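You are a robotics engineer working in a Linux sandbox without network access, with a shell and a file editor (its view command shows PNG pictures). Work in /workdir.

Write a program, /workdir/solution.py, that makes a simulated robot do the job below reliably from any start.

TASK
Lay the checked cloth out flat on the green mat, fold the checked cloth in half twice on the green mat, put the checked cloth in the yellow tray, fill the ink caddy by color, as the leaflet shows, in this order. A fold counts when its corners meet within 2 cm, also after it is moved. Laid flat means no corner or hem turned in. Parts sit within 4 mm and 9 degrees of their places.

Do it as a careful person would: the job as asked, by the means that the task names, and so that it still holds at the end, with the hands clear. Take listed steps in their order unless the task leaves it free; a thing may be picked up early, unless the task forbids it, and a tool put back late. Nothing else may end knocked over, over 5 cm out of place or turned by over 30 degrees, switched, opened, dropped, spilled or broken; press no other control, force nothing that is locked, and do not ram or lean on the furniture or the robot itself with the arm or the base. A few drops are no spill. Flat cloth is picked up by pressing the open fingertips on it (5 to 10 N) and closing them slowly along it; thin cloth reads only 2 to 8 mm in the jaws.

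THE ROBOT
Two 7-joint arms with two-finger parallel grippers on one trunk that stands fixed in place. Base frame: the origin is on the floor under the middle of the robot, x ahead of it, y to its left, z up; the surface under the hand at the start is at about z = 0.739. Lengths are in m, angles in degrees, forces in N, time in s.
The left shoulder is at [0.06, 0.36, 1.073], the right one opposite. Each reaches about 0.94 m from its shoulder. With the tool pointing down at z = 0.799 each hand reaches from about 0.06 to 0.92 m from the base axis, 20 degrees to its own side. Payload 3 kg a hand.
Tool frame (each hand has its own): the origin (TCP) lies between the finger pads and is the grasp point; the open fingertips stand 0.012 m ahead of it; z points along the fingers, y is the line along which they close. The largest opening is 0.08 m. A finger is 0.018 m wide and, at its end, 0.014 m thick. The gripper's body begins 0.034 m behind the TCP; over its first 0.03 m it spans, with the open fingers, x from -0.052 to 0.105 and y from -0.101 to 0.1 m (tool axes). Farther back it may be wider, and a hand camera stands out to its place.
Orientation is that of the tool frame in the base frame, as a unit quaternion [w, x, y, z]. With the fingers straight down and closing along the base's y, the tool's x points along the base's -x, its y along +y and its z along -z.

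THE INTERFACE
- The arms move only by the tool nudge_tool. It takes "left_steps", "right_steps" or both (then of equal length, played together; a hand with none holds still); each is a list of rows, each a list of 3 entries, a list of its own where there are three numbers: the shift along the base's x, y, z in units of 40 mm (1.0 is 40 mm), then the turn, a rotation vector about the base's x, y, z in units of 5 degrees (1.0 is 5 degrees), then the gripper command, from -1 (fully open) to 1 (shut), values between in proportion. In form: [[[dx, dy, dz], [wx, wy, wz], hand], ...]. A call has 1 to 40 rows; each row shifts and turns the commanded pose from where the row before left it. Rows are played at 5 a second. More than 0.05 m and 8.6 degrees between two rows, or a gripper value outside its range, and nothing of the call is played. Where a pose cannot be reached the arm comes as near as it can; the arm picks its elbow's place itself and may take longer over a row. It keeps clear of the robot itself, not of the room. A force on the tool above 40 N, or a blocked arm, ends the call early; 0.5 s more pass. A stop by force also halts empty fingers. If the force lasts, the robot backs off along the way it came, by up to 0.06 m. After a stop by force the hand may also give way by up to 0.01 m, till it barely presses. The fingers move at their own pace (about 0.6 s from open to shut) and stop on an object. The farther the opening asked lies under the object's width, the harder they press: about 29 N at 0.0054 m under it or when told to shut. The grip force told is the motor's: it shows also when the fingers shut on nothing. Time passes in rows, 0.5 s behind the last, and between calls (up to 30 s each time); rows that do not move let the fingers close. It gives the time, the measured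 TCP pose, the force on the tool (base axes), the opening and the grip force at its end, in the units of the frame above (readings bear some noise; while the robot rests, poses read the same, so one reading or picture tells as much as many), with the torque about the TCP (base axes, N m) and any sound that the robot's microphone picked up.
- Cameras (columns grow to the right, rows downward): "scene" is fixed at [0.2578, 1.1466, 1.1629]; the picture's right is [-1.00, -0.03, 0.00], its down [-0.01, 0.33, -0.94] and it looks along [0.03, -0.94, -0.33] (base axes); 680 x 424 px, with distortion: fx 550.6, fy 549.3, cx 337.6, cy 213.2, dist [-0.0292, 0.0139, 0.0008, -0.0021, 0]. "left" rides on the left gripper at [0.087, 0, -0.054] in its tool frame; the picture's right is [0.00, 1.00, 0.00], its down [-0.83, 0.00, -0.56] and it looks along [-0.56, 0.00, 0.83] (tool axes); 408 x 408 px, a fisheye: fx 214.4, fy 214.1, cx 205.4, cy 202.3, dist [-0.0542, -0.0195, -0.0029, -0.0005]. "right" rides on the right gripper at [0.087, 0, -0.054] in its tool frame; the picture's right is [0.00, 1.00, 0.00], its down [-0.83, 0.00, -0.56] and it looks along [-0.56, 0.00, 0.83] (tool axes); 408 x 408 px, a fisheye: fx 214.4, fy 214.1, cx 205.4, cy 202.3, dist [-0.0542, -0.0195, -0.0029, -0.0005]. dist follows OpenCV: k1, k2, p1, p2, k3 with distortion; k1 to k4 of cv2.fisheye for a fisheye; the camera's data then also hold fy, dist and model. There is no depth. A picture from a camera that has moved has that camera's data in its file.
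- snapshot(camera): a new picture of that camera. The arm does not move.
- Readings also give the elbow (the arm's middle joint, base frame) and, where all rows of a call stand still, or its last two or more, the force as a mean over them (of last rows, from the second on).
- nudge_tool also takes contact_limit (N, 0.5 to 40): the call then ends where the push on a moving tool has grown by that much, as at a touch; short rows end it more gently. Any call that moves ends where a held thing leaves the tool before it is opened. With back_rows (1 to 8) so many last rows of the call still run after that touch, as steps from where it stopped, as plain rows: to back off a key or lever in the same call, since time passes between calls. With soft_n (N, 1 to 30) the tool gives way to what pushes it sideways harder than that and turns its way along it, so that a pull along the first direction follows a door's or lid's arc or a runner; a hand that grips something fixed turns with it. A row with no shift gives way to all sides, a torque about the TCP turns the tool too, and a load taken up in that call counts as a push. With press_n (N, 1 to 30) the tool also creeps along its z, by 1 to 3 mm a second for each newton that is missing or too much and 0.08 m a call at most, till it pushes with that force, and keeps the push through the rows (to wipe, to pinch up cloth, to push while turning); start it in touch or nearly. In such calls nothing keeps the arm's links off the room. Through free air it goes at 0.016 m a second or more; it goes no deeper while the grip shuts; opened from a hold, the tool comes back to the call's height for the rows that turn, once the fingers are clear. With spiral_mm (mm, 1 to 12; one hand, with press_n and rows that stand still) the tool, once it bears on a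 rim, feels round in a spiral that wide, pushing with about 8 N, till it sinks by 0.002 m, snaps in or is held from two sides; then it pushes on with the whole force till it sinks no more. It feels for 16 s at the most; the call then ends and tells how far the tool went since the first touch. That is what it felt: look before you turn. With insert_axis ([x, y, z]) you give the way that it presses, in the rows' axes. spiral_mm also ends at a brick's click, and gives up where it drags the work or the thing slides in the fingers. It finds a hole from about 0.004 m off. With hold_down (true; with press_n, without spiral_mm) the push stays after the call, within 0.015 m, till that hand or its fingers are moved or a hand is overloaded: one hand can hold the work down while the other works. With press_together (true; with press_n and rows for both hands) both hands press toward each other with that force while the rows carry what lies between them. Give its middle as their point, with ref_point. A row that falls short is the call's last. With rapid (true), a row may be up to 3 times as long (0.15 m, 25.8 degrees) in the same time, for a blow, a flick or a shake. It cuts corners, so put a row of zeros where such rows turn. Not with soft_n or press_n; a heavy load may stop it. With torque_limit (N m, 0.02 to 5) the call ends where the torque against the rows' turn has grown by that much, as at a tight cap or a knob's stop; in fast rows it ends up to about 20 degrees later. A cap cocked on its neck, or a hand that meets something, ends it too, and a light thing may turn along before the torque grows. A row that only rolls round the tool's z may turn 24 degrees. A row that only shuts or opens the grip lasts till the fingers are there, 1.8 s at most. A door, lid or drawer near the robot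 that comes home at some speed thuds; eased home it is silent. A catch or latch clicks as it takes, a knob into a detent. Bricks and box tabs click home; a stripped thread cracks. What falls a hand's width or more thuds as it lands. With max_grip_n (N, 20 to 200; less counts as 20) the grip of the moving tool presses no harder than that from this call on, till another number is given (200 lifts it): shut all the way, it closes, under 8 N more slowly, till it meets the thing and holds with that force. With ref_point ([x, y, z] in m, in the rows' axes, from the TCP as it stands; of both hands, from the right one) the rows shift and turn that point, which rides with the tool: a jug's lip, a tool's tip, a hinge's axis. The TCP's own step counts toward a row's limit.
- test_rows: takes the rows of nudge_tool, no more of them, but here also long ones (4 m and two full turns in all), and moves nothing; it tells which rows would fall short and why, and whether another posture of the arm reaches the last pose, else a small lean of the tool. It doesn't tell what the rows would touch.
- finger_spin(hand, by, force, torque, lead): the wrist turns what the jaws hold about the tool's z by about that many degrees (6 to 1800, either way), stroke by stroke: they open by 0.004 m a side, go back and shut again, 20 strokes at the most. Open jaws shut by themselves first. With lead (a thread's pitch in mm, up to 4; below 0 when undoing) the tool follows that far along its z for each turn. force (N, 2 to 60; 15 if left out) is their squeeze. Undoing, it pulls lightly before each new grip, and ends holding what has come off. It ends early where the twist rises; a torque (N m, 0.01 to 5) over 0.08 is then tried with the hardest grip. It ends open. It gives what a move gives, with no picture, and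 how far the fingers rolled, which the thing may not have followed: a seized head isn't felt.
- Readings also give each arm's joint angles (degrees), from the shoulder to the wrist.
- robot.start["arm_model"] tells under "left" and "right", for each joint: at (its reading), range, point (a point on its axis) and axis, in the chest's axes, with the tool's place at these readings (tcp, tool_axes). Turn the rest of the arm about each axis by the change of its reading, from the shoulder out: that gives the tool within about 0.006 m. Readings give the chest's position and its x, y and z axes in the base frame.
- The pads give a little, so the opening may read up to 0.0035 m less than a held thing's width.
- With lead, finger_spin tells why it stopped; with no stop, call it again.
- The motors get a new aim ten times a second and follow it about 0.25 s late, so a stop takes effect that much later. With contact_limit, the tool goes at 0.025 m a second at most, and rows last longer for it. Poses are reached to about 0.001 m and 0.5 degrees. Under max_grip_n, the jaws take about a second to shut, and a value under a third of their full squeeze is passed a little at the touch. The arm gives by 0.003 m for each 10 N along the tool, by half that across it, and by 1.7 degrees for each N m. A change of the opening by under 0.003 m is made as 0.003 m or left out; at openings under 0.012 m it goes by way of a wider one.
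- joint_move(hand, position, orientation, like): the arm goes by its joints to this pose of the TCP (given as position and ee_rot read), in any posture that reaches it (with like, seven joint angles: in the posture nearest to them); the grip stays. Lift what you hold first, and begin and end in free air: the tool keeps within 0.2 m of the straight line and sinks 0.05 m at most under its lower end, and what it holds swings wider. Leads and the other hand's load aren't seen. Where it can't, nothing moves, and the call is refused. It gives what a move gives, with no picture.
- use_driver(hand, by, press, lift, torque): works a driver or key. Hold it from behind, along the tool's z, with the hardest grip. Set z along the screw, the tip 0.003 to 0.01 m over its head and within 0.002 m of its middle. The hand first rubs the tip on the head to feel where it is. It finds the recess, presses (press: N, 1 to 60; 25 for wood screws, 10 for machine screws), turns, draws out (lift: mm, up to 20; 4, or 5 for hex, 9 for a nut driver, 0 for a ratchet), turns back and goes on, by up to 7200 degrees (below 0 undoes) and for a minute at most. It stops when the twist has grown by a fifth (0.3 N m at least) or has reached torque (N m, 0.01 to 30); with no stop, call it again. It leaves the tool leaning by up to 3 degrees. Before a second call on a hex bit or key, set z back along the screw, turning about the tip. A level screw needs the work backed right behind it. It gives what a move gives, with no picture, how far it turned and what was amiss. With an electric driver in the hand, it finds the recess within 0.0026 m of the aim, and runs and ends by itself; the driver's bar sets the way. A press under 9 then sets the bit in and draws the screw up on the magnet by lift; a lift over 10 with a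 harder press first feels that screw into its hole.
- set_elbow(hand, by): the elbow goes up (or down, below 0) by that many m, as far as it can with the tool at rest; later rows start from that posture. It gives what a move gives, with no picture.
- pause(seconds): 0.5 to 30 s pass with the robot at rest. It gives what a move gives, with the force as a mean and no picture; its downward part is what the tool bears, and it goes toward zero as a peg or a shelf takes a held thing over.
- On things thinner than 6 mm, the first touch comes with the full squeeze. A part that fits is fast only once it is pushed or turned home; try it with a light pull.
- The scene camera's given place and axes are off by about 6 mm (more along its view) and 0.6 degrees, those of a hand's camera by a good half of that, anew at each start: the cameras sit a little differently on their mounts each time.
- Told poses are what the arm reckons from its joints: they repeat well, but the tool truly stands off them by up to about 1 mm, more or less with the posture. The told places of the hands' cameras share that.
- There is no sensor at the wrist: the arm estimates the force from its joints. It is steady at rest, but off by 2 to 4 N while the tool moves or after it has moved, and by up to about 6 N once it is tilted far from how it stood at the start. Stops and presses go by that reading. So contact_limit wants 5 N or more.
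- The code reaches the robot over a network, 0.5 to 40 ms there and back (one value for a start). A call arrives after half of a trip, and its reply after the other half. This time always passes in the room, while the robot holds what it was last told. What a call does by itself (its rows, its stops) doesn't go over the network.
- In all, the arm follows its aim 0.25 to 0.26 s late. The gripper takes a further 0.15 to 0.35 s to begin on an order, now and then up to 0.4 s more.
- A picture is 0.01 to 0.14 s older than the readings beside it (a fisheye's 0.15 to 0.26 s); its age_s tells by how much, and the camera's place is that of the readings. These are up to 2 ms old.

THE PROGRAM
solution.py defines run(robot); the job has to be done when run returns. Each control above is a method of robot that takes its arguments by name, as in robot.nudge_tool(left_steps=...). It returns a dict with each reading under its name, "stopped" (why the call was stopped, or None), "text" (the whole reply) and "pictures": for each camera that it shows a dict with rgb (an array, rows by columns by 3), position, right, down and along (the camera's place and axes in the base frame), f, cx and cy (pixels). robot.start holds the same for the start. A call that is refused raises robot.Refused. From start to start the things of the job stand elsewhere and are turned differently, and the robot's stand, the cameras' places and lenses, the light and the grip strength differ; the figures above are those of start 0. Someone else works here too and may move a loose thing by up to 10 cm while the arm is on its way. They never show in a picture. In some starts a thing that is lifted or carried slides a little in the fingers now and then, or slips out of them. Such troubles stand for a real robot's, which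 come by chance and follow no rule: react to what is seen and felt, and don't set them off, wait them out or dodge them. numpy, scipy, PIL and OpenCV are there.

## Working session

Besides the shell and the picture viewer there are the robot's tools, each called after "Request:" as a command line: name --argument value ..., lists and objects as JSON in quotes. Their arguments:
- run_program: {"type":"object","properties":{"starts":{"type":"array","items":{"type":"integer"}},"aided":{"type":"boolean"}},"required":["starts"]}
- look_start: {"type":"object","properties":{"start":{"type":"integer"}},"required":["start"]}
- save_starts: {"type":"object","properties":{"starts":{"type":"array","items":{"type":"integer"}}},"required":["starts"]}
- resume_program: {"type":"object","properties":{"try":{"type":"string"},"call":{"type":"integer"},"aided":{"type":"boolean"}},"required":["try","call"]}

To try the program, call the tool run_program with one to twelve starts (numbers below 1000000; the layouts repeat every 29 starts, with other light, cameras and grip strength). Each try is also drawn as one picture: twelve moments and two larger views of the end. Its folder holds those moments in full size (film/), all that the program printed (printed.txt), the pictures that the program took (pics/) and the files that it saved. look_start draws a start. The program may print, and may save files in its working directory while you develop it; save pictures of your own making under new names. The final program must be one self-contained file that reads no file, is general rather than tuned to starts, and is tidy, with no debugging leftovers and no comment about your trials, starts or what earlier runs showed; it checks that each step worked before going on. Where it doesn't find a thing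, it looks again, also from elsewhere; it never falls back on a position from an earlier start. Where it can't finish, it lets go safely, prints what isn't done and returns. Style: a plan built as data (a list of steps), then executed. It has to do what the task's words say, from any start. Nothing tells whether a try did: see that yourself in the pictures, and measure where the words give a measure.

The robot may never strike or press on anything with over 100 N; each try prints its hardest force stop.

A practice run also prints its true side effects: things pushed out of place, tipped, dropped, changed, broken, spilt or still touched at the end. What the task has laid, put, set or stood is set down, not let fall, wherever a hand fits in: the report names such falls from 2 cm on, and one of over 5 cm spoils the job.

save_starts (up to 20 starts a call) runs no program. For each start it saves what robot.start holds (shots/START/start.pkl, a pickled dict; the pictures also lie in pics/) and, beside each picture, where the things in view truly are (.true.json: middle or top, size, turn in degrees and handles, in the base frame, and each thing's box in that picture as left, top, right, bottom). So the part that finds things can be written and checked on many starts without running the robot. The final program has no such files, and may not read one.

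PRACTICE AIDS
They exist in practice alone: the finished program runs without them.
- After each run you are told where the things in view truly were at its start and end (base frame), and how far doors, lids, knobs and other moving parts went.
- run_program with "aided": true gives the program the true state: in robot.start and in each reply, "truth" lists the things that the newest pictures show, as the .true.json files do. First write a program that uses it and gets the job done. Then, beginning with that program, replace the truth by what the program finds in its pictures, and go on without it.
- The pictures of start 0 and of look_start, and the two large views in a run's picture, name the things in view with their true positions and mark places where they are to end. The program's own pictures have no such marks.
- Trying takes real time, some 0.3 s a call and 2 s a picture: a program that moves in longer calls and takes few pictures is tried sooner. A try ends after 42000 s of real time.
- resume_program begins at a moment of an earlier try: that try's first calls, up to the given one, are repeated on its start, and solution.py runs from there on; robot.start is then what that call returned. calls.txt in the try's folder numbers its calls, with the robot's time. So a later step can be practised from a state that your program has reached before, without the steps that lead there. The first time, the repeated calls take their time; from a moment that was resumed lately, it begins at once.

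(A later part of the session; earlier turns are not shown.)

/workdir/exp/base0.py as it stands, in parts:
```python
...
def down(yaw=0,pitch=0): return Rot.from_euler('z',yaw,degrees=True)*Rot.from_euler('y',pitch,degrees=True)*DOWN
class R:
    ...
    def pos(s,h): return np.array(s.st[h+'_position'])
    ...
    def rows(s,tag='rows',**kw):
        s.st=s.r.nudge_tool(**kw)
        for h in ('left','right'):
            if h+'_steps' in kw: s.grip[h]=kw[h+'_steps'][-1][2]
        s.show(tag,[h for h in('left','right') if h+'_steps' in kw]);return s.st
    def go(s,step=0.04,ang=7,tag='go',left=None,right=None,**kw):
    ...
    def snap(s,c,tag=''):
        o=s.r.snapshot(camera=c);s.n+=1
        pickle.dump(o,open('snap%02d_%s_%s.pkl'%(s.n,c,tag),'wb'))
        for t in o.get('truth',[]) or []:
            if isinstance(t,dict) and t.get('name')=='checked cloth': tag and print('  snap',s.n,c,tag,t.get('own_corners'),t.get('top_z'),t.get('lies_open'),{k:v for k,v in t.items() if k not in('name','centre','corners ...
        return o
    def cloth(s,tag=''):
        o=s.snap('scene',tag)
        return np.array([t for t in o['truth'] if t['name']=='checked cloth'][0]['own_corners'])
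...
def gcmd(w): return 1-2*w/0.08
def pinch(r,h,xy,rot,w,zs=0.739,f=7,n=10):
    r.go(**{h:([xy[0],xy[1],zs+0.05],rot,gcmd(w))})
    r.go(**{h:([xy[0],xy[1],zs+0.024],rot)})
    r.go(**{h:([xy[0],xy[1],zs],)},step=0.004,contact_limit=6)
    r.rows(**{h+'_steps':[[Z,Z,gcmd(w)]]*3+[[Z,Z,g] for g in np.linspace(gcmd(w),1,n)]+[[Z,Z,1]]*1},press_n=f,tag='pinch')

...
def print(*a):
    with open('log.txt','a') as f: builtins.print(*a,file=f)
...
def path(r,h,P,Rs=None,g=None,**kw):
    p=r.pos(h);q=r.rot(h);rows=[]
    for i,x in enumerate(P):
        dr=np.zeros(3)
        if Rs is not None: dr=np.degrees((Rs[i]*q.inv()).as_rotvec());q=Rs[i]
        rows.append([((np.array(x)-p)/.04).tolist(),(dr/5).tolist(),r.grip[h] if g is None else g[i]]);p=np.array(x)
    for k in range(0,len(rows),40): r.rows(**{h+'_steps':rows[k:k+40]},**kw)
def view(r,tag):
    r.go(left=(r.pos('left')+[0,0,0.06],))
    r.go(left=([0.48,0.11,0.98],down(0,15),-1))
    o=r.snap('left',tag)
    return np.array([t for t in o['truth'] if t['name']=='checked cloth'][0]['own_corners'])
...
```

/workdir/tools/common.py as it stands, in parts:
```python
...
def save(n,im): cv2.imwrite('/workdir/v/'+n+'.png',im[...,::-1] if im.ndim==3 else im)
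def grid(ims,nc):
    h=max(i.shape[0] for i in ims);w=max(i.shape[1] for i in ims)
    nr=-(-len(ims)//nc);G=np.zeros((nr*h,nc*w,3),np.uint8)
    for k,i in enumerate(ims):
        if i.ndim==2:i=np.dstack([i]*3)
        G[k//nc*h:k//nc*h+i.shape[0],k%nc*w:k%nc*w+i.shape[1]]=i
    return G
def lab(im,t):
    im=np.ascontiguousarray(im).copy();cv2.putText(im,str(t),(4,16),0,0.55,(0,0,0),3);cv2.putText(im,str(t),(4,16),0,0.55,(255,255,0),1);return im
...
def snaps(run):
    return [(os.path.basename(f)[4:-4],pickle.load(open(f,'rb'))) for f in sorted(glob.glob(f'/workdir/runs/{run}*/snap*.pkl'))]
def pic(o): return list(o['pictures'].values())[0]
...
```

Request:
run_program --starts '[0]' --aided true

```text
start 0: the program ran to its end; ended at 36 s after 18 calls; force stops 0; side effects: none; picture: runs/007_start0/film.png
truly, at the start (base frame, m): checked cloth middle [0.328, 0.424, 0.734], its own corners [[0.221, 0.569, 0.667], [0.217, 0.268, 0.691], [0.48, 0.283, 0.742], [0.459, 0.585, 0.74]], 89% lying open; green mat top [0.433, 0.11, 0.741], turned -91.0 degrees; yellow tray top [0.581, 0.479, 0.743], turned -79.0 degrees; pink ink cube middle [0.265, -0.217, 0.75], turned -97.0 degrees; pink dauber middle [0.362, -0.264, 0.765], turned -29.0 degrees; pink ink refill middle [0.402, -0.15, 0.769], turned -87.0 degrees; yellow ink cube middle [0.3, -0.275, 0.75], turned 171.0 degrees; yellow dauber middle [0.316, -0.115, 0.765], turned -15.0 degrees; yellow ink refill middle [0.414, -0.245, 0.769], turned -78.0 degrees; blue ink cube middle [0.259, -0.155, 0.75], turned 32.0 degrees; blue dauber middle [0.318, -0.182, 0.765], turned -92.0 degrees; blue ink refill middle [0.356, -0.317, 0.769], turned -41.0 degrees; ink caddy leaflet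 middle [0.772, -0.036, 0.872], turned -104.0 degrees; oak ink caddy middle [0.526, -0.216, 0.75], turned -91.0 degrees; yellow tray middle [0.581, 0.479, 0.753], turned -79.0 degrees
truly, at the end (base frame, m): checked cloth middle [0.436, 0.105, 0.743], its own corners [[0.282, 0.264, 0.743], [0.28, -0.039, 0.744], [0.582, -0.036, 0.742], [0.585, 0.252, 0.742]], 100% lying open; green mat top [0.433, 0.11, 0.741], turned -91.0 degrees; yellow tray top [0.581, 0.479, 0.743], turned -79.0 degrees; pink ink cube middle [0.265, -0.217, 0.75], turned -97.0 degrees; pink dauber middle [0.362, -0.264, 0.765], turned -29.0 degrees; pink ink refill middle [0.402, -0.15, 0.769], turned -87.0 degrees; yellow ink cube middle [0.3, -0.275, 0.75], turned 171.0 degrees; yellow dauber middle [0.316, -0.115, 0.765], turned -15.0 degrees; yellow ink refill middle [0.414, -0.245, 0.769], turned -78.0 degrees; blue ink cube middle [0.259, -0.155, 0.75], turned 32.0 degrees; blue dauber middle [0.318, -0.182, 0.765], turned -92.0 degrees; blue ink refill middle [0.356, -0.317, 0.769], turned -41.0 degrees; oak ink caddy middle [0.526, -0.216, 0.75], turned -91.0 degrees; ink caddy leaflet middle [0.772, -0.036, 0.872], turned -104.0 degrees; yellow tray middle [0.581, 0.479, 0.753], turned -79.0 degrees
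/workdir/runs/007_start0 True
```

```bash
cd /workdir/runs; cat 006*/log.txt; tail -2 006*/calls.txt
```

```text
cat: '006*/log.txt': No such file or directory
tail: cannot open '006*/calls.txt' for reading: No such file or directory
```

```bash
cd /workdir; cat runs/007*/log.txt; tail -2 runs/007*/calls.txt
cat > exp/e4.py <<'E'
def fold(r,a,b,yaw,w,inset,over,tilt=(0,0),hgt=0.8,zend=0.02,wopen=0.06):
    a=np.array(a[:2]);b=np.array(b[:2]);L=np.linalg.norm(b-a);u=(b-a)/L
    ax=np.array([-u[1],u[0],0])
    rot=lambda t: Rot.from_rotvec(ax*np.radians(t))*down(yaw)
    pinch(r,'left',a+u*inset,rot(tilt[0]),w,zs=0.741,n=5)
    r.snap('left','pinch')
    p0=r.pos('left');p1=np.r_[b+u*over,p0[2]+zend]
    n=24;P=[];Rs=[]
    for i in range(1,n+1):
        t=i/n;s=(1-np.cos(np.pi*t))/2
        P.append(p0+(p1-p0)*s+[0,0,np.sin(np.pi*t)*hgt*(L/2-inset)]);Rs.append(rot(tilt[0]+(tilt[1]-tilt[0])*t))
    path(r,'left',P[:12],Rs[:12]);r.snap('scene');r.snap('right')
    path(r,'left',P[12:],Rs[12:]);r.snap('scene','end');r.snap('right')
    r.rows(left_steps=[[Z,Z,gcmd(wopen)]]*2);r.snap('right','open')
    return view(r,'done')
def run(robot):
    import os
    k=int(open('/workdir/exp/k').read());open('/workdir/exp/k','w').write(str(k+1))
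    r=R(robot);r.st=robot.pause(seconds=0.5)
    c=r.cloth('st')
    if k==0: c=fold(r,(c[0]+c[1])/2,(c[2]+c[3])/2,-90,0.04,0.04,-0.04)
    if k==1: c=fold(r,(c[0]+c[1])/2,(c[2]+c[3])/2,0,0.04,0.015,-0.01,tilt=(0,35))
E
cat exp/base0.py exp/e4.py > solution.py; echo 0 > exp/k
cat > tools/sn.py <<'E'
import sys
from common import *
ims=[]
for run in sys.argv[1:]:
  run,*sel=run.split(',')
  for n,o in snaps(run):
    if sel and str(int(n[:2])) not in sel: continue
    im=pic(o)['rgb']
    if im.shape[1]>500: im=im[80:340,130:390]
    elif 'right' in n: im=im[40:300,75:335]
    ims.append(lab(cv2.resize(im,(300,300),interpolation=cv2.INTER_AREA),n))
save('a',grid(ims,4 if len(ims)<17 else 5))
E
```

```text
pinch clk 17.0 real 27 stop None
     left [0.4404, 0.3598, 0.7535] [0.0, 0.002, 1.0, -0.001] F [-1.3, 0.4, 4.1] o 0.0024 6.5
  snap 1 left a [[0.402, 0.331, 0.743], [0.253, 0.067, 0.744], [0.52, -0.077, 0.742], [0.66, 0.172, 0.74]] 0.758 1.0 {}
  snap 2 left b [[0.282, 0.264, 0.743], [0.28, -0.039, 0.744], [0.582, -0.036, 0.742], [0.585, 0.252, 0.742]] 0.756 1.0 {}
17 35.9 s nudge_tool
18 36.0 s snapshot
```

Request:
resume_program --try "007_start0" --call 17 --aided true

```text
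start 0: the program ran to its end; ended at 55 s after 18 calls; force stops 1, the hardest at 49 N; side effects: none; picture: runs/008_start0/film.png
truly, at the start (base frame, m): checked cloth middle [0.328, 0.424, 0.734], its own corners [[0.221, 0.569, 0.667], [0.217, 0.268, 0.691], [0.48, 0.283, 0.742], [0.459, 0.585, 0.74]], 89% lying open; green mat top [0.433, 0.11, 0.741], turned -91.0 degrees; yellow tray top [0.581, 0.479, 0.743], turned -79.0 degrees; pink ink cube middle [0.265, -0.217, 0.75], turned -97.0 degrees; pink dauber middle [0.362, -0.264, 0.765], turned -29.0 degrees; pink ink refill middle [0.402, -0.15, 0.769], turned -87.0 degrees; yellow ink cube middle [0.3, -0.275, 0.75], turned 171.0 degrees; yellow dauber middle [0.316, -0.115, 0.765], turned -15.0 degrees; yellow ink refill middle [0.414, -0.245, 0.769], turned -78.0 degrees; blue ink cube middle [0.259, -0.155, 0.75], turned 32.0 degrees; blue dauber middle [0.318, -0.182, 0.765], turned -92.0 degrees; blue ink refill middle [0.356, -0.317, 0.769], turned -41.0 degrees; ink caddy leaflet middle [0.772, -0.036, 0.872], turned -104.0 degrees; oak ink caddy middle [0.526, -0.216, 0.75], turned -91.0 degrees; yellow tray middle [0.581, 0.479, 0.753], turned -79.0 degrees
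truly, at the end (base frame, m): checked cloth middle [0.437, 0.105, 0.743], its own corners [[0.283, 0.264, 0.743], [0.281, -0.039, 0.744], [0.584, -0.036, 0.742], [0.586, 0.251, 0.742]], 100% lying open; green mat top [0.433, 0.11, 0.741], turned -91.0 degrees; yellow tray top [0.581, 0.479, 0.743], turned -79.0 degrees; pink ink cube middle [0.265, -0.217, 0.75], turned -97.0 degrees; pink dauber middle [0.362, -0.264, 0.765], turned -29.0 degrees; pink ink refill middle [0.402, -0.15, 0.769], turned -87.0 degrees; yellow ink cube middle [0.3, -0.275, 0.75], turned 171.0 degrees; yellow dauber middle [0.316, -0.115, 0.765], turned -15.0 degrees; yellow ink refill middle [0.414, -0.245, 0.769], turned -78.0 degrees; blue ink cube middle [0.259, -0.155, 0.75], turned 32.0 degrees; blue dauber middle [0.318, -0.182, 0.765], turned -92.0 degrees; blue ink refill middle [0.356, -0.317, 0.769], turned -41.0 degrees; oak ink caddy middle [0.526, -0.216, 0.75], turned -91.0 degrees; ink caddy leaflet middle [0.772, -0.036, 0.872], turned -104.0 degrees; yellow tray middle [0.581, 0.479, 0.753], turned -79.0 degrees
```

Request:
resume_program --try "007_start0" --call 17 --aided true

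```text
start 0: the program ran to its end; ended at 53 s after 18 calls; force stops 1, the hardest at 55 N; side effects: none; picture: runs/009_start0/film.png
truly, at the start (base frame, m): checked cloth middle [0.328, 0.424, 0.734], its own corners [[0.221, 0.569, 0.667], [0.217, 0.268, 0.691], [0.48, 0.283, 0.742], [0.459, 0.585, 0.74]], 89% lying open; green mat top [0.433, 0.11, 0.741], turned -91.0 degrees; yellow tray top [0.581, 0.479, 0.743], turned -79.0 degrees; pink ink cube middle [0.265, -0.217, 0.75], turned -97.0 degrees; pink dauber middle [0.362, -0.264, 0.765], turned -29.0 degrees; pink ink refill middle [0.402, -0.15, 0.769], turned -87.0 degrees; yellow ink cube middle [0.3, -0.275, 0.75], turned 171.0 degrees; yellow dauber middle [0.316, -0.115, 0.765], turned -15.0 degrees; yellow ink refill middle [0.414, -0.245, 0.769], turned -78.0 degrees; blue ink cube middle [0.259, -0.155, 0.75], turned 32.0 degrees; blue dauber middle [0.318, -0.182, 0.765], turned -92.0 degrees; blue ink refill middle [0.356, -0.317, 0.769], turned -41.0 degrees; ink caddy leaflet middle [0.772, -0.036, 0.872], turned -104.0 degrees; oak ink caddy middle [0.526, -0.216, 0.75], turned -91.0 degrees; yellow tray middle [0.581, 0.479, 0.753], turned -79.0 degrees
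truly, at the end (base frame, m): checked cloth middle [0.435, 0.106, 0.743], its own corners [[0.281, 0.264, 0.743], [0.279, -0.038, 0.744], [0.582, -0.037, 0.742], [0.584, 0.252, 0.742]], 100% lying open; green mat top [0.433, 0.11, 0.741], turned -91.0 degrees; yellow tray top [0.581, 0.479, 0.743], turned -79.0 degrees; pink ink cube middle [0.265, -0.217, 0.75], turned -97.0 degrees; pink dauber middle [0.362, -0.264, 0.765], turned -29.0 degrees; pink ink refill middle [0.402, -0.15, 0.769], turned -87.0 degrees; yellow ink cube middle [0.3, -0.275, 0.75], turned 171.0 degrees; yellow dauber middle [0.316, -0.115, 0.765], turned -15.0 degrees; yellow ink refill middle [0.414, -0.245, 0.769], turned -78.0 degrees; blue ink cube middle [0.259, -0.155, 0.75], turned 32.0 degrees; blue dauber middle [0.318, -0.182, 0.765], turned -92.0 degrees; blue ink refill middle [0.356, -0.317, 0.769], turned -41.0 degrees; oak ink caddy middle [0.526, -0.216, 0.75], turned -91.0 degrees; ink caddy leaflet middle [0.772, -0.036, 0.872], turned -104.0 degrees; yellow tray middle [0.581, 0.479, 0.753], turned -79.0 degrees
```

```bash
cd /workdir/runs; ls; cat 008*/log.txt 009*/log.txt; cd ../tools; python3 sn.py 008 009
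```

```text
003_start20
004_start0
005_start0
007_start0
008_start0
009_start0
  snap 1 scene st [[0.282, 0.264, 0.743], [0.28, -0.039, 0.744], [0.582, -0.036, 0.742], [0.585, 0.252, 0.742]] 0.756 1.0 {}
pinch clk 43.9 real 8 stop stopped in row 5 (left hand): the force on the tool passed its limit at 49 N (the readings are from after the stop); the commanded pose is now the measured one
     left [0.3223, 0.1111, 0.7555] [-0.001, 0.705, 0.71, -0.002] F [0.0, 1.4, 1.7] o 0.0297 0.4
  snap 2 left pinch [[0.282, 0.263, 0.743], [0.281, -0.038, 0.744], [0.583, -0.036, 0.742], [0.585, 0.252, 0.742]] 0.756 1.0 {}
  snap 5 scene end [[0.283, 0.264, 0.743], [0.281, -0.039, 0.744], [0.584, -0.036, 0.742], [0.586, 0.251, 0.742]] 0.756 1.0 {}
  snap 7 right open [[0.283, 0.264, 0.743], [0.281, -0.039, 0.744], [0.584, -0.036, 0.742], [0.586, 0.251, 0.742]] 0.756 1.0 {}
  snap 8 left done [[0.283, 0.264, 0.743], [0.281, -0.039, 0.744], [0.584, -0.036, 0.742], [0.586, 0.251, 0.742]] 0.756 1.0 {}
  snap 1 scene st [[0.282, 0.264, 0.743], [0.28, -0.039, 0.744], [0.582, -0.036, 0.742], [0.585, 0.252, 0.742]] 0.756 1.0 {}
pinch clk 43.0 real 7 stop stopped in row 5 (left hand): the force on the tool passed its limit at 55 N (the readings are from after the stop); the commanded pose is now the measured one
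     left [0.297, 0.1116, 0.7558] [0.0, 0.002, 1.0, 0.001] F [-0.1, 1.8, 1.7] o 0.0297 0.3
  snap 2 left pinch [[0.279, 0.259, 0.743], [0.277, -0.033, 0.744], [0.58, -0.037, 0.742], [0.583, 0.252, 0.742]] 0.756 1.0 {}
  snap 5 scene end [[0.281, 0.264, 0.743], [0.279, -0.038, 0.744], [0.582, -0.037, 0.742], [0.584, 0.252, 0.742]] 0.756 1.0 {}
  snap 7 right open [[0.281, 0.264, 0.743], [0.279, -0.038, 0.744], [0.582, -0.037, 0.742], [0.584, 0.252, 0.742]] 0.756 1.0 {}
  snap 8 left done [[0.281, 0.264, 0.743], [0.279, -0.038, 0.744], [0.582, -0.037, 0.742], [0.584, 0.252, 0.742]] 0.756 1.0 {}
```

View /workdir/v/a.png

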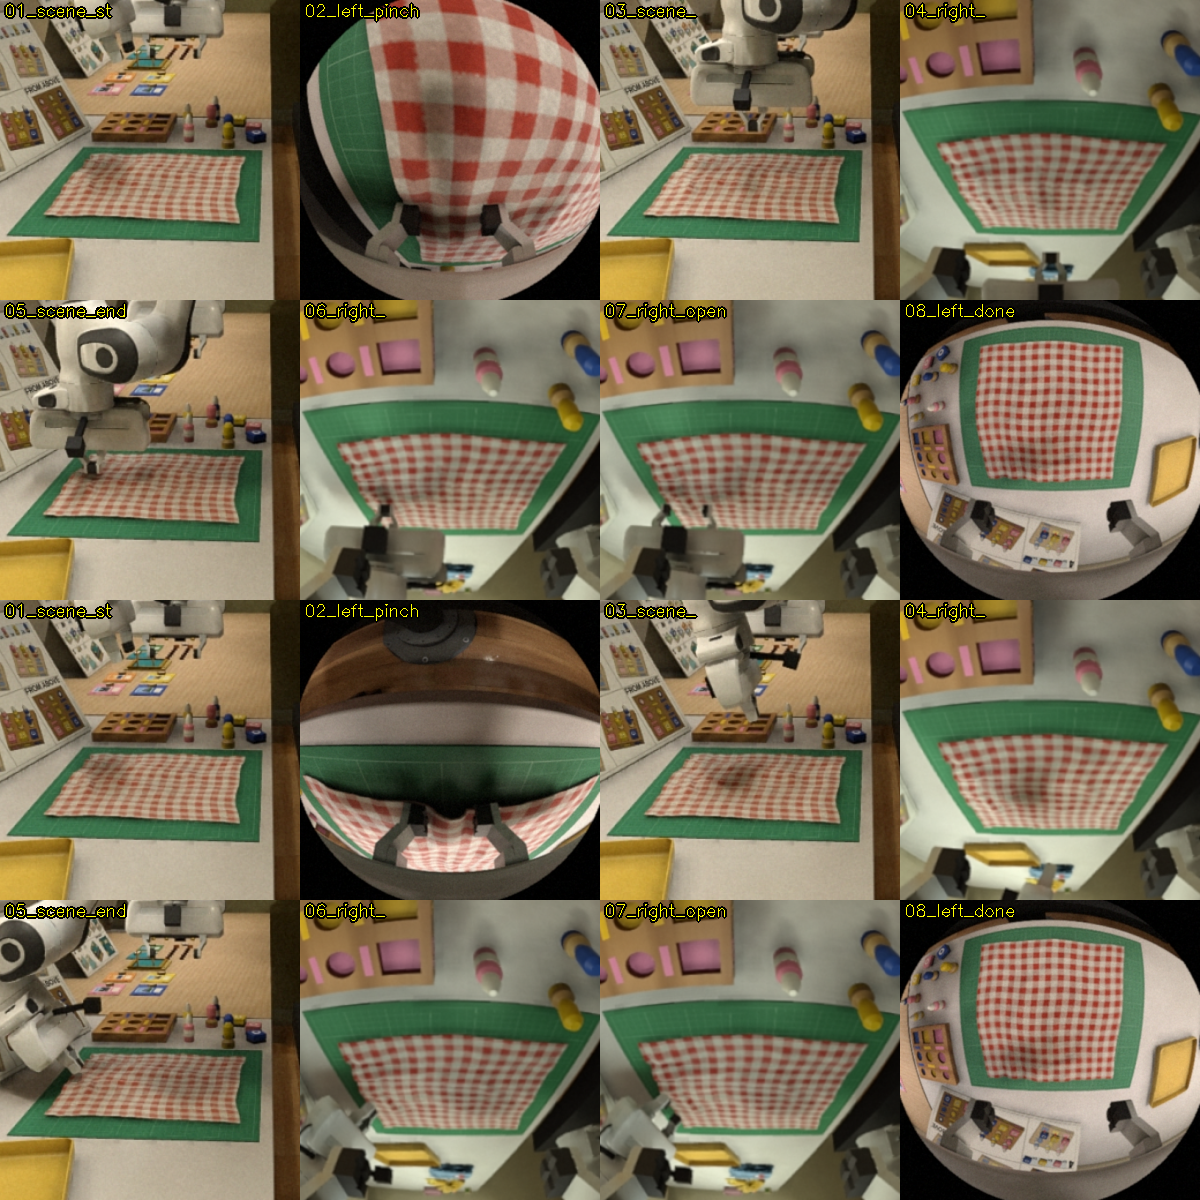

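```bash
cd /workdir; cat > exp/e5.py <<'E'
def run(robot):
    r=R(robot);r.st=robot.pause(seconds=0.5);h='left'
    rng=np.random.default_rng(1)
    V=[('press',7,0.04,0.004),('press',5,0.04,0.004),('press',3,0.04,0.004),('press',3,0.04,0.008),('press',3,0.04,0.04),('fix',0,0.04,0.004),('fix',0.001,0.04,0.004),('fix',0,0.04,0.04),('fix',0.001,0.04,0.04),('fix',0.001,0.028,0.004),('press',5,0.028,0.0035),('press',5,0.021,0.0035),('press',5,0.04,0.04)]
    for rep in range(2):
      for mode,f,w,st in V:
        c=r.cloth();m=c.mean(0)[:2]+rng.uniform(-.06,.06,2);yaw=rng.choice([0,-90,-45]);t0=time.time()
        r.go(left=([m[0],m[1],0.80],down(yaw),gcmd(w)))
        r.go(left=([m[0],m[1],0.762],down(yaw)))
        r.go(left=([m[0],m[1],0.74],),step=0.003,contact_limit=5)
        z=r.pos(h)[2];F0=r.st['left_contact_force'][2];c0=r.st['clock']
        n=int(round(w/st));rows=[[Z,Z,gcmd(w*(1-i/n))] for i in range(1,n+1)]
        if mode=='press': r.rows(left_steps=[[Z,Z,gcmd(w)]]*3+rows,press_n=f)
        else: r.rows(left_steps=[[[0,0,-f/.04],Z,gcmd(w)],[Z,Z,gcmd(w)]]+rows)
        s=r.st;c1=s['clock']
        r.go(left=(r.pos(h)+[0,0,0.04],),step=0.02)
        print(mode,f,w,st,yaw,'z',z,'F0',F0,'| stop',(s['stopped'] or '')[:80],'F',s['left_contact_force'],s.get('left_mean force'),'o',s['left_opening'],'->',r.st['left_opening'],r.st['left_gripper_force'],r.st['stopped'],'dt %.1f real %.0f'%(c1-c0,time.time()-t0))
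        r.go(left=(r.pos(h)+[0,0,-0.03],),step=0.02)
        r.rows(left_steps=[[Z,Z,gcmd(0.05)],[[0,0,0.7],Z,gcmd(0.05)]])
E
cat exp/base0.py exp/e5.py > solution.py
```

```text
(no output)
```

Request:
resume_program --try "007_start0" --call 17 --aided true

```text
start 0: the program ran to its end; ended at 393 s after 209 calls; force stops 0; side effects: none; picture: runs/010_start0/film.png
truly, at the start (base frame, m): checked cloth middle [0.328, 0.424, 0.734], its own corners [[0.221, 0.569, 0.667], [0.217, 0.268, 0.691], [0.48, 0.283, 0.742], [0.459, 0.585, 0.74]], 89% lying open; green mat top [0.433, 0.11, 0.741], turned -91.0 degrees; yellow tray top [0.581, 0.479, 0.743], turned -79.0 degrees; pink ink cube middle [0.265, -0.217, 0.75], turned -97.0 degrees; pink dauber middle [0.362, -0.264, 0.765], turned -29.0 degrees; pink ink refill middle [0.402, -0.15, 0.769], turned -87.0 degrees; yellow ink cube middle [0.3, -0.275, 0.75], turned 171.0 degrees; yellow dauber middle [0.316, -0.115, 0.765], turned -15.0 degrees; yellow ink refill middle [0.414, -0.245, 0.769], turned -78.0 degrees; blue ink cube middle [0.259, -0.155, 0.75], turned 32.0 degrees; blue dauber middle [0.318, -0.182, 0.765], turned -92.0 degrees; blue ink refill middle [0.356, -0.317, 0.769], turned -41.0 degrees; ink caddy leaflet middle [0.772, -0.036, 0.872], turned -104.0 degrees; oak ink caddy middle [0.526, -0.216, 0.75], turned -91.0 degrees; yellow tray middle [0.581, 0.479, 0.753], turned -79.0 degrees
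truly, at the end (base frame, m): checked cloth middle [0.462, 0.106, 0.745], its own corners [[0.326, 0.273, 0.744], [0.305, -0.024, 0.744], [0.605, -0.039, 0.742], [0.593, 0.248, 0.742]], 94% lying open; green mat top [0.433, 0.11, 0.741], turned -91.0 degrees; yellow tray top [0.581, 0.479, 0.743], turned -79.0 degrees; pink ink cube middle [0.265, -0.217, 0.75], turned -97.0 degrees; pink dauber middle [0.362, -0.264, 0.765], turned -29.0 degrees; pink ink refill middle [0.402, -0.15, 0.769], turned -87.0 degrees; yellow ink cube middle [0.3, -0.275, 0.75], turned 171.0 degrees; yellow dauber middle [0.316, -0.115, 0.765], turned -15.0 degrees; yellow ink refill middle [0.414, -0.245, 0.769], turned -78.0 degrees; blue ink cube middle [0.259, -0.155, 0.75], turned 32.0 degrees; blue dauber middle [0.318, -0.182, 0.765], turned -92.0 degrees; blue ink refill middle [0.356, -0.317, 0.769], turned -41.0 degrees; oak ink caddy middle [0.526, -0.216, 0.75], turned -91.0 degrees; ink caddy leaflet middle [0.772, -0.036, 0.872], turned -104.0 degrees; yellow tray middle [0.581, 0.479, 0.753], turned -79.0 degrees
```

```bash
cd /workdir/runs; cat 010*/log.txt
```

```text
press 7 0.04 0.004 0 z 0.7556 F0 -1.4 | stop  F [0.8, -1.2, 5.1] [0.06, 0.57, 7.04] o 0.0021 -> 0.0021 29.0 None dt 3.7 real 14
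press 5 0.04 0.004 0 z 0.7556 F0 1.7 | stop  F [-1.4, -0.6, 6.2] [-0.45, 0.3, 4.96] o 0.0021 -> 0.0021 28.8 None dt 5.7 real 15
press 3 0.04 0.004 0 z 0.7557 F0 2.3 | stop  F [0.9, 0.7, 2.2] [0.39, 1.27, 2.74] o 0.0 -> 0.0 22.9 None dt 4.7 real 13
press 3 0.04 0.008 -90 z 0.7557 F0 0.0 | stop  F [-0.1, 2.2, 3.6] [0.18, 1.47, 3.15] o 0.0021 -> 0.0021 28.4 None dt 3.9 real 14
press 3 0.04 0.04 -45 z 0.7555 F0 2.2 | stop  F [0.3, 4.1, 2.6] [-0.26, 3.69, 2.88] o 0.0024 -> 0.0024 7.9 None dt 6.1 real 17
fix 0 0.04 0.004 0 z 0.7558 F0 1.2 | stop  F [-1.2, 0.4, 0.8] [-0.1, 0.19, 1.09] o 0.0 -> 0.0 23.1 None dt 5.4 real 13
fix 0.001 0.04 0.004 -90 z 0.7556 F0 0.1 | stop  F [-1.5, 2.7, 3.7] [0.11, 0.24, 3.53] o 0.0021 -> 0.0021 26.1 None dt 5.5 real 16
fix 0 0.04 0.04 -90 z 0.7557 F0 1.0 | stop  F [-0.7, 2.5, 0.9] [-0.69, 2.49, 0.88] o 0.0 -> 0.0 0.0 None dt 6.0 real 16
fix 0.001 0.04 0.04 -90 z 0.7555 F0 1.2 | stop  F [1.3, -1.0, 4.9] [1.0, -0.81, 4.86] o 0.0024 -> 0.0024 5.5 None dt 6.0 real 18
fix 0.001 0.028 0.004 -90 z 0.7555 F0 2.4 | stop  F [0.2, 1.8, 3.5] [-0.09, 0.92, 3.84] o 0.0 -> 0.0 22.7 None dt 5.1 real 13
press 5 0.028 0.0035 -45 z 0.7554 F0 1.1 | stop  F [1.3, 1.5, 4.8] [0.71, 1.26, 4.94] o 0.0021 -> 0.0021 28.9 None dt 4.0 real 17
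press 5 0.021 0.0035 0 z 0.7556 F0 1.8 | stop  F [1.0, 0.1, 5.4] [0.04, 0.76, 5.09] o 0.0 -> 0.0 22.4 None dt 4.7 real 11
press 5 0.04 0.04 -90 z 0.7555 F0 1.4 | stop  F [-1.6, 1.8, 4.5] [-0.84, 1.56, 4.95] o 0.0024 -> 0.0024 4.5 None dt 6.1 real 19
press 7 0.04 0.004 -90 z 0.7557 F0 1.4 | stop  F [-1.8, 0.7, 6.9] [-1.04, 1.3, 6.91] o 0.0024 -> 0.0024 10.8 None dt 14.9 real 34
press 5 0.04 0.004 -45 z 0.7555 F0 1.8 | stop  F [-0.2, 0.8, 5.4] [0.04, 1.13, 4.89] o 0.0021 -> 0.0021 29.3 None dt 6.3 real 18
press 3 0.04 0.004 -90 z 0.7556 F0 -0.4 | stop  F [-0.8, 2.0, 4.0] [-0.63, 0.75, 3.14] o 0.0021 -> 0.0021 29.1 None dt 4.6 real 14
press 3 0.04 0.008 0 z 0.7555 F0 0.0 | stop  F [-0.5, 0.8, 3.5] [-0.56, 0.47, 3.31] o 0.0021 -> 0.0021 24.2 None dt 3.4 real 12
press 3 0.04 0.04 -90 z 0.7556 F0 2.3 | stop  F [-1.7, 2.2, 3.0] [-1.71, 1.87, 2.8] o 0.0024 -> 0.0024 5.3 None dt 6.1 real 15
fix 0 0.04 0.004 -45 z 0.7557 F0 0.1 | stop  F [0.5, 0.5, 1.8] [1.17, -0.35, 0.29] o 0.0021 -> 0.0021 20.8 None dt 10.2 real 20
fix 0.001 0.04 0.004 -45 z 0.7554 F0 0.9 | stop  F [-0.7, -0.1, 5.6] [-0.91, -0.38, 4.8] o 0.0021 -> 0.0021 28.6 None dt 5.3 real 17
fix 0 0.04 0.04 -45 z 0.7556 F0 1.7 | stop  F [-0.3, 1.8, 0.9] [-0.35, 1.67, 1.12] o 0.0024 -> 0.0024 5.9 None dt 6.0 real 22
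fix 0.001 0.04 0.04 0 z 0.7557 F0 3.5 | stop  F [1.1, 1.3, 5.3] [1.36, 1.32, 5.29] o 0.0024 -> 0.0024 4.6 None dt 5.9 real 15
fix 0.001 0.028 0.004 -45 z 0.7556 F0 3.2 | stop  F [1.3, 2.0, 4.4] [0.89, 1.45, 4.79] o 0.0021 -> 0.0021 28.7 None dt 5.2 real 12
press 5 0.028 0.0035 -45 z 0.7555 F0 2.0 | stop  F [1.0, 0.4, 2.4] [0.07, 0.35, 4.92] o 0.0021 -> 0.0021 28.6 None dt 6.3 real 21
press 5 0.021 0.0035 -45 z 0.7554 F0 1.0 | stop  F [1.6, 2.3, 5.4] [1.13, 1.31, 4.9] o 0.0 -> 0.0 22.3 None dt 8.5 real 18
press 5 0.04 0.04 -90 z 0.7557 F0 3.4 | stop  F [0.6, 3.2, 4.7] [0.25, 3.18, 4.76] o 0.0024 -> 0.0024 5.4 None dt 6.1 real 13
```

```bash
cd /workdir; cat >> exp/base0.py <<'E'
def pinch(r,h,xy,rot,w,zs=0.741,f=5,n=None,hover=0.024):
    r.go(**{h:([xy[0],xy[1],zs+0.06],rot,gcmd(w))})
    r.go(**{h:([xy[0],xy[1],zs+hover],rot)})
    r.go(**{h:([xy[0],xy[1],zs],)},step=0.003,contact_limit=5)
    for k in range(4):
        n=max(1,int(w/0.0039))
        r.rows(**{h+'_steps':[[Z,Z,gcmd(w)]]*3+[[Z,Z,gcmd(w*(1-i/n))] for i in range(1,n+1)]},press_n=f,tag='pinch')
        if not r.st['stopped']: break
        w=r.st[h+'_opening']
E
sed -i "s/r.snap('left','pinch')/pass/; s/r.snap('scene');r.snap('right')/r.snap('scene')/; s/r.snap('scene','end');r.snap('right')/r.snap('scene','end')/; s/r.snap('right','open')/r.snap('scene','open')/" exp/e4.py
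cat exp/base0.py exp/e4.py > solution.py; echo 0 > exp/k
```

```text
(no output)
```

Request:
resume_program --try "007_start0" --call 17 --aided true

```text
start 0: the program ran to its end; ended at 60 s after 15 calls; force stops 0; side effects: none; picture: runs/011_start0/film.png
truly, at the start (base frame, m): checked cloth middle [0.328, 0.424, 0.734], its own corners [[0.221, 0.569, 0.667], [0.217, 0.268, 0.691], [0.48, 0.283, 0.742], [0.459, 0.585, 0.74]], 89% lying open; green mat top [0.433, 0.11, 0.741], turned -91.0 degrees; yellow tray top [0.581, 0.479, 0.743], turned -79.0 degrees; pink ink cube middle [0.265, -0.217, 0.75], turned -97.0 degrees; pink dauber middle [0.362, -0.264, 0.765], turned -29.0 degrees; pink ink refill middle [0.402, -0.15, 0.769], turned -87.0 degrees; yellow ink cube middle [0.3, -0.275, 0.75], turned 171.0 degrees; yellow dauber middle [0.316, -0.115, 0.765], turned -15.0 degrees; yellow ink refill middle [0.414, -0.245, 0.769], turned -78.0 degrees; blue ink cube middle [0.259, -0.155, 0.75], turned 32.0 degrees; blue dauber middle [0.318, -0.182, 0.765], turned -92.0 degrees; blue ink refill middle [0.356, -0.317, 0.769], turned -41.0 degrees; ink caddy leaflet middle [0.772, -0.036, 0.872], turned -104.0 degrees; oak ink caddy middle [0.526, -0.216, 0.75], turned -91.0 degrees; yellow tray middle [0.581, 0.479, 0.753], turned -79.0 degrees
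truly, at the end (base frame, m): checked cloth middle [0.438, 0.105, 0.743], its own corners [[0.284, 0.263, 0.743], [0.283, -0.038, 0.744], [0.585, -0.036, 0.742], [0.588, 0.251, 0.742]], 100% lying open; green mat top [0.433, 0.11, 0.741], turned -91.0 degrees; yellow tray top [0.581, 0.479, 0.743], turned -79.0 degrees; pink ink cube middle [0.265, -0.217, 0.75], turned -97.0 degrees; pink dauber middle [0.362, -0.264, 0.765], turned -29.0 degrees; pink ink refill middle [0.402, -0.15, 0.769], turned -87.0 degrees; yellow ink cube middle [0.3, -0.275, 0.75], turned 171.0 degrees; yellow dauber middle [0.316, -0.115, 0.765], turned -15.0 degrees; yellow ink refill middle [0.414, -0.245, 0.769], turned -78.0 degrees; blue ink cube middle [0.259, -0.155, 0.75], turned 32.0 degrees; blue dauber middle [0.318, -0.182, 0.765], turned -92.0 degrees; blue ink refill middle [0.356, -0.317, 0.769], turned -41.0 degrees; oak ink caddy middle [0.526, -0.216, 0.75], turned -91.0 degrees; ink caddy leaflet middle [0.772, -0.036, 0.872], turned -104.0 degrees; yellow tray middle [0.581, 0.479, 0.753], turned -79.0 degrees
```

Request:
resume_program --try "007_start0" --call 17 --aided true

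```text
start 0: the program ran to its end; ended at 58 s after 15 calls; force stops 0; side effects: none; picture: runs/012_start0/film.png
truly, at the start (base frame, m): checked cloth middle [0.328, 0.424, 0.734], its own corners [[0.221, 0.569, 0.667], [0.217, 0.268, 0.691], [0.48, 0.283, 0.742], [0.459, 0.585, 0.74]], 89% lying open; green mat top [0.433, 0.11, 0.741], turned -91.0 degrees; yellow tray top [0.581, 0.479, 0.743], turned -79.0 degrees; pink ink cube middle [0.265, -0.217, 0.75], turned -97.0 degrees; pink dauber middle [0.362, -0.264, 0.765], turned -29.0 degrees; pink ink refill middle [0.402, -0.15, 0.769], turned -87.0 degrees; yellow ink cube middle [0.3, -0.275, 0.75], turned 171.0 degrees; yellow dauber middle [0.316, -0.115, 0.765], turned -15.0 degrees; yellow ink refill middle [0.414, -0.245, 0.769], turned -78.0 degrees; blue ink cube middle [0.259, -0.155, 0.75], turned 32.0 degrees; blue dauber middle [0.318, -0.182, 0.765], turned -92.0 degrees; blue ink refill middle [0.356, -0.317, 0.769], turned -41.0 degrees; ink caddy leaflet middle [0.772, -0.036, 0.872], turned -104.0 degrees; oak ink caddy middle [0.526, -0.216, 0.75], turned -91.0 degrees; yellow tray middle [0.581, 0.479, 0.753], turned -79.0 degrees
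truly, at the end (base frame, m): checked cloth middle [0.535, 0.108, 0.75], its own corners [[0.532, 0.238, 0.753], [0.454, 0.103, 0.763], [0.58, -0.037, 0.742], [0.581, 0.253, 0.742]], 41% lying open; green mat top [0.433, 0.11, 0.741], turned -91.0 degrees; yellow tray top [0.581, 0.479, 0.743], turned -79.0 degrees; pink ink cube middle [0.265, -0.217, 0.75], turned -97.0 degrees; pink dauber middle [0.362, -0.264, 0.765], turned -29.0 degrees; pink ink refill middle [0.402, -0.15, 0.769], turned -87.0 degrees; yellow ink cube middle [0.3, -0.275, 0.75], turned 171.0 degrees; yellow dauber middle [0.316, -0.115, 0.765], turned -15.0 degrees; yellow ink refill middle [0.414, -0.245, 0.769], turned -78.0 degrees; blue ink cube middle [0.259, -0.155, 0.75], turned 32.0 degrees; blue dauber middle [0.318, -0.182, 0.765], turned -92.0 degrees; blue ink refill middle [0.356, -0.317, 0.769], turned -41.0 degrees; oak ink caddy middle [0.526, -0.216, 0.75], turned -91.0 degrees; ink caddy leaflet middle [0.772, -0.036, 0.872], turned -104.0 degrees; yellow tray middle [0.581, 0.479, 0.753], turned -79.0 degrees
```

```bash
cd /workdir/runs; cat 011*/log.txt 012*/log.txt; cd ../tools; python3 sn.py 011,2,3,4,5 012,2,3,4,5
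```

```text
  snap 1 scene st [[0.282, 0.264, 0.743], [0.28, -0.039, 0.744], [0.582, -0.036, 0.742], [0.585, 0.252, 0.742]] 0.756 1.0 {}
pinch clk 48.5 real 15 stop None
     left [0.3215, 0.1119, 0.7555] [-0.002, 0.706, 0.708, -0.002] F [0.5, 1.5, 3.9] o 0.0 22.8
  snap 3 scene end [[0.284, 0.263, 0.743], [0.283, -0.038, 0.744], [0.585, -0.036, 0.742], [0.588, 0.251, 0.742]] 0.756 1.0 {}
  snap 4 scene open [[0.284, 0.263, 0.743], [0.283, -0.038, 0.744], [0.585, -0.036, 0.742], [0.588, 0.251, 0.742]] 0.756 1.0 {}
  snap 5 left done [[0.284, 0.263, 0.743], [0.283, -0.038, 0.744], [0.585, -0.036, 0.742], [0.588, 0.251, 0.742]] 0.756 1.0 {}
  snap 1 scene st [[0.282, 0.264, 0.743], [0.28, -0.039, 0.744], [0.582, -0.036, 0.742], [0.585, 0.252, 0.742]] 0.756 1.0 {}
pinch clk 47.5 real 13 stop None
     left [0.2964, 0.1113, 0.7556] [0.001, 0.003, 1.0, 0.001] F [-1.0, 1.7, 5.7] o 0.0024 29.1
  snap 3 scene end [[0.532, 0.238, 0.753], [0.454, 0.103, 0.763], [0.58, -0.037, 0.742], [0.581, 0.253, 0.742]] 0.789 0.41 {}
  snap 4 scene open [[0.533, 0.238, 0.753], [0.454, 0.103, 0.763], [0.58, -0.037, 0.742], [0.581, 0.253, 0.742]] 0.788 0.41 {}
  snap 5 left done [[0.532, 0.238, 0.753], [0.454, 0.103, 0.763], [0.58, -0.037, 0.742], [0.581, 0.253, 0.742]] 0.788 0.41 {}
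```

View /workdir/v/a.png

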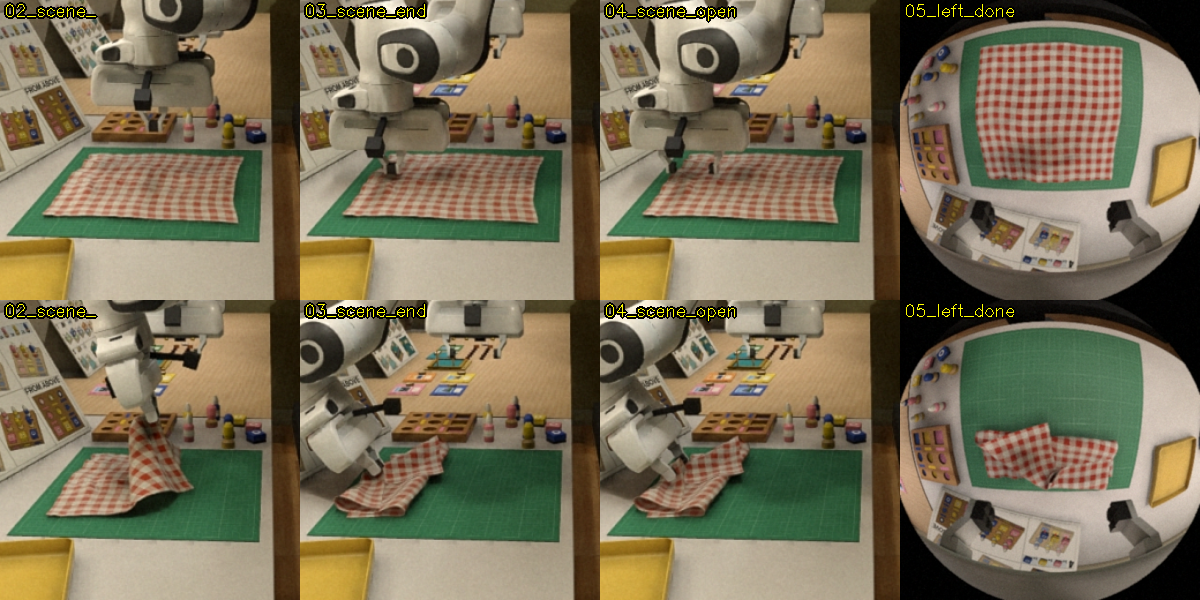

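```bash
cd /workdir; cat >> exp/base0.py <<'E'
def pinch2(r,T,w,zs=0.741,f=7,hover=0.024):
    r.go(**{h:([p[0],p[1],zs+0.07],q,gcmd(w)) for h,(p,q) in T.items()})
    r.go(**{h:([p[0],p[1],zs+hover],q) for h,(p,q) in T.items()})
    for h,(p,q) in T.items(): r.go(**{h:([p[0],p[1],zs],)},step=0.003,contact_limit=5)
    for k in range(4):
        n=max(1,int(w/0.0039))
        r.rows(**{h+'_steps':[[Z,Z,gcmd(w)]]*3+[[Z,Z,gcmd(w*(1-i/n))] for i in range(1,n+1)] for h in T},press_n=f,tag='pinch')
        if not r.st['stopped']: break
        w=max(r.st[h+'_opening'] for h in T)
def paths(r,T,**kw):
    A={}
    for h,L in T.items():
        p=r.pos(h);q=r.rot(h);rows=[]
        for x,o,*g in L:
            rows.append([((np.array(x)-p)/.04).tolist(),(np.degrees((o*q.inv()).as_rotvec())/5).tolist(),g[0] if g else r.grip[h]]);p=np.array(x);q=o
        A[h+'_steps']=rows
    r.rows(**A,**kw)
    if r.st['stopped']: print('STOP',r.st['stopped'])
def arc(p0,p1,q0,q1,H,n=24):
    rv=(q1*q0.inv()).as_rotvec()
    return [(p0+(p1-p0)*(1-np.cos(np.pi*t))/2+[0,0,np.sin(np.pi*t)*H],Rot.from_rotvec(rv*t)*q0) for t in np.arange(1,n+1)/n]
def view(r,tag):
    r.go(left=(r.pos('left')+[0,0,0.07],),right=(r.pos('right')+[0,0,0.07],),step=0.015)
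    r.go(left=([0.46,0.11,0.95],down(0,15),-1),right=([0.4,-0.2,0.95],down(0)))
    o=r.snap('left',tag)
    return np.array([t for t in o['truth'] if t['name']=='checked cloth'][0]['own_corners'])
def variant():
    k=int(open('/workdir/exp/k').read());open('/workdir/exp/k','w').write(str(k+1));return k
def ry(t): return Rot.from_euler('y',t,degrees=True)
def rx(t): return Rot.from_euler('x',t,degrees=True)
E
cat > exp/e6.py <<'E'
def run(robot):
    k=variant()
    r=R(robot);r.st=robot.pause(seconds=0.5)
    c=r.cloth('st');w=0.04
    r.go(right=([0.45,-0.12,0.93],down(0)),left=([0.48,0.22,0.95],down(0)))
    if k==0: yaw=0;ix=0.014;iy=0.036;t0=0;t1=-35;over=0.008
    if k==1: yaw=45;ix=0.028;iy=0.028;t0=0;t1=-20;over=0.022
    if k==2: yaw=90;ix=0.036;iy=0.014;t0=0;t1=-15;over=0.03
    T={'left':(c[3][:2]+[-ix,-iy],ry(t0)*down(-yaw if k==2 else yaw)),'right':(c[2][:2]+[-ix,iy],ry(t0)*down(yaw if k==2 else -yaw))}
    pinch2(r,T,w)
    E={'left':np.r_[c[0][:2]+[over,-iy-.003],0.772],'right':np.r_[c[1][:2]+[over,iy+.003],0.772]}
    A={h:arc(r.pos(h),E[h],r.rot(h),ry(t1-t0)*T[h][1],0.115) for h in T}
    paths(r,{h:A[h][:12] for h in A});r.snap('scene')
    paths(r,{h:A[h][12:] for h in A});r.snap('scene','end');r.snap('left')
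    r.rows(**{h+'_steps':[[Z,Z,gcmd(0.04)]]*2 for h in A});r.snap('left','open')
    view(r,'done')
E
cat exp/base0.py exp/e6.py > solution.py; echo 0 > exp/k
```

```text
(no output)
```

Request:
resume_program --try "007_start0" --call 17 --aided true

```text
start 0: the program ran to its end; ended at 67 s after 18 calls; force stops 1, the hardest at 41 N; side effects: none; picture: runs/013_start0/film.png
truly, at the start (base frame, m): checked cloth middle [0.328, 0.424, 0.734], its own corners [[0.221, 0.569, 0.667], [0.217, 0.268, 0.691], [0.48, 0.283, 0.742], [0.459, 0.585, 0.74]], 89% lying open; green mat top [0.433, 0.11, 0.741], turned -91.0 degrees; yellow tray top [0.581, 0.479, 0.743], turned -79.0 degrees; pink ink cube middle [0.265, -0.217, 0.75], turned -97.0 degrees; pink dauber middle [0.362, -0.264, 0.765], turned -29.0 degrees; pink ink refill middle [0.402, -0.15, 0.769], turned -87.0 degrees; yellow ink cube middle [0.3, -0.275, 0.75], turned 171.0 degrees; yellow dauber middle [0.316, -0.115, 0.765], turned -15.0 degrees; yellow ink refill middle [0.414, -0.245, 0.769], turned -78.0 degrees; blue ink cube middle [0.259, -0.155, 0.75], turned 32.0 degrees; blue dauber middle [0.318, -0.182, 0.765], turned -92.0 degrees; blue ink refill middle [0.356, -0.317, 0.769], turned -41.0 degrees; ink caddy leaflet middle [0.772, -0.036, 0.872], turned -104.0 degrees; oak ink caddy middle [0.526, -0.216, 0.75], turned -91.0 degrees; yellow tray middle [0.581, 0.479, 0.753], turned -79.0 degrees
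truly, at the end (base frame, m): checked cloth middle [0.358, 0.114, 0.748], its own corners [[0.291, 0.269, 0.743], [0.283, -0.034, 0.744], [0.36, -0.027, 0.75], [0.408, 0.244, 0.76]], 43% lying open; green mat top [0.433, 0.11, 0.741], turned -91.0 degrees; yellow tray top [0.581, 0.479, 0.743], turned -79.0 degrees; pink ink cube middle [0.265, -0.217, 0.75], turned -97.0 degrees; pink dauber middle [0.362, -0.264, 0.765], turned -29.0 degrees; pink ink refill middle [0.402, -0.15, 0.769], turned -87.0 degrees; yellow ink cube middle [0.3, -0.275, 0.75], turned 171.0 degrees; yellow dauber middle [0.316, -0.115, 0.765], turned -15.0 degrees; yellow ink refill middle [0.414, -0.245, 0.769], turned -78.0 degrees; blue ink cube middle [0.259, -0.155, 0.75], turned 32.0 degrees; blue dauber middle [0.318, -0.182, 0.765], turned -92.0 degrees; blue ink refill middle [0.356, -0.317, 0.769], turned -41.0 degrees; oak ink caddy middle [0.526, -0.216, 0.75], turned -91.0 degrees; ink caddy leaflet middle [0.772, -0.036, 0.872], turned -104.0 degrees; yellow tray middle [0.581, 0.479, 0.753], turned -79.0 degrees
```

Request:
resume_program --try "007_start0" --call 17 --aided true

```text
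start 0: the program ran to its end; ended at 67 s after 18 calls; force stops 0; side effects: none; picture: runs/014_start0/film.png
truly, at the start (base frame, m): checked cloth middle [0.328, 0.424, 0.734], its own corners [[0.221, 0.569, 0.667], [0.217, 0.268, 0.691], [0.48, 0.283, 0.742], [0.459, 0.585, 0.74]], 89% lying open; green mat top [0.433, 0.11, 0.741], turned -91.0 degrees; yellow tray top [0.581, 0.479, 0.743], turned -79.0 degrees; pink ink cube middle [0.265, -0.217, 0.75], turned -97.0 degrees; pink dauber middle [0.362, -0.264, 0.765], turned -29.0 degrees; pink ink refill middle [0.402, -0.15, 0.769], turned -87.0 degrees; yellow ink cube middle [0.3, -0.275, 0.75], turned 171.0 degrees; yellow dauber middle [0.316, -0.115, 0.765], turned -15.0 degrees; yellow ink refill middle [0.414, -0.245, 0.769], turned -78.0 degrees; blue ink cube middle [0.259, -0.155, 0.75], turned 32.0 degrees; blue dauber middle [0.318, -0.182, 0.765], turned -92.0 degrees; blue ink refill middle [0.356, -0.317, 0.769], turned -41.0 degrees; ink caddy leaflet middle [0.772, -0.036, 0.872], turned -104.0 degrees; oak ink caddy middle [0.526, -0.216, 0.75], turned -91.0 degrees; yellow tray middle [0.581, 0.479, 0.753], turned -79.0 degrees
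truly, at the end (base frame, m): checked cloth middle [0.358, 0.096, 0.749], its own corners [[0.302, 0.268, 0.743], [0.288, -0.034, 0.744], [0.248, -0.034, 0.776], [0.492, 0.112, 0.742]], 51% lying open; green mat top [0.433, 0.11, 0.741], turned -91.0 degrees; yellow tray top [0.581, 0.479, 0.743], turned -79.0 degrees; pink ink cube middle [0.265, -0.217, 0.75], turned -97.0 degrees; pink dauber middle [0.362, -0.264, 0.765], turned -29.0 degrees; pink ink refill middle [0.402, -0.15, 0.769], turned -87.0 degrees; yellow ink cube middle [0.3, -0.275, 0.75], turned 171.0 degrees; yellow dauber middle [0.316, -0.115, 0.765], turned -15.0 degrees; yellow ink refill middle [0.414, -0.245, 0.769], turned -78.0 degrees; blue ink cube middle [0.259, -0.155, 0.75], turned 32.0 degrees; blue dauber middle [0.318, -0.182, 0.765], turned -92.0 degrees; blue ink refill middle [0.356, -0.317, 0.769], turned -41.0 degrees; oak ink caddy middle [0.526, -0.216, 0.75], turned -91.0 degrees; yellow tray middle [0.581, 0.479, 0.753], turned -79.0 degrees; ink caddy leaflet middle [0.772, -0.036, 0.872], turned -104.0 degrees
```

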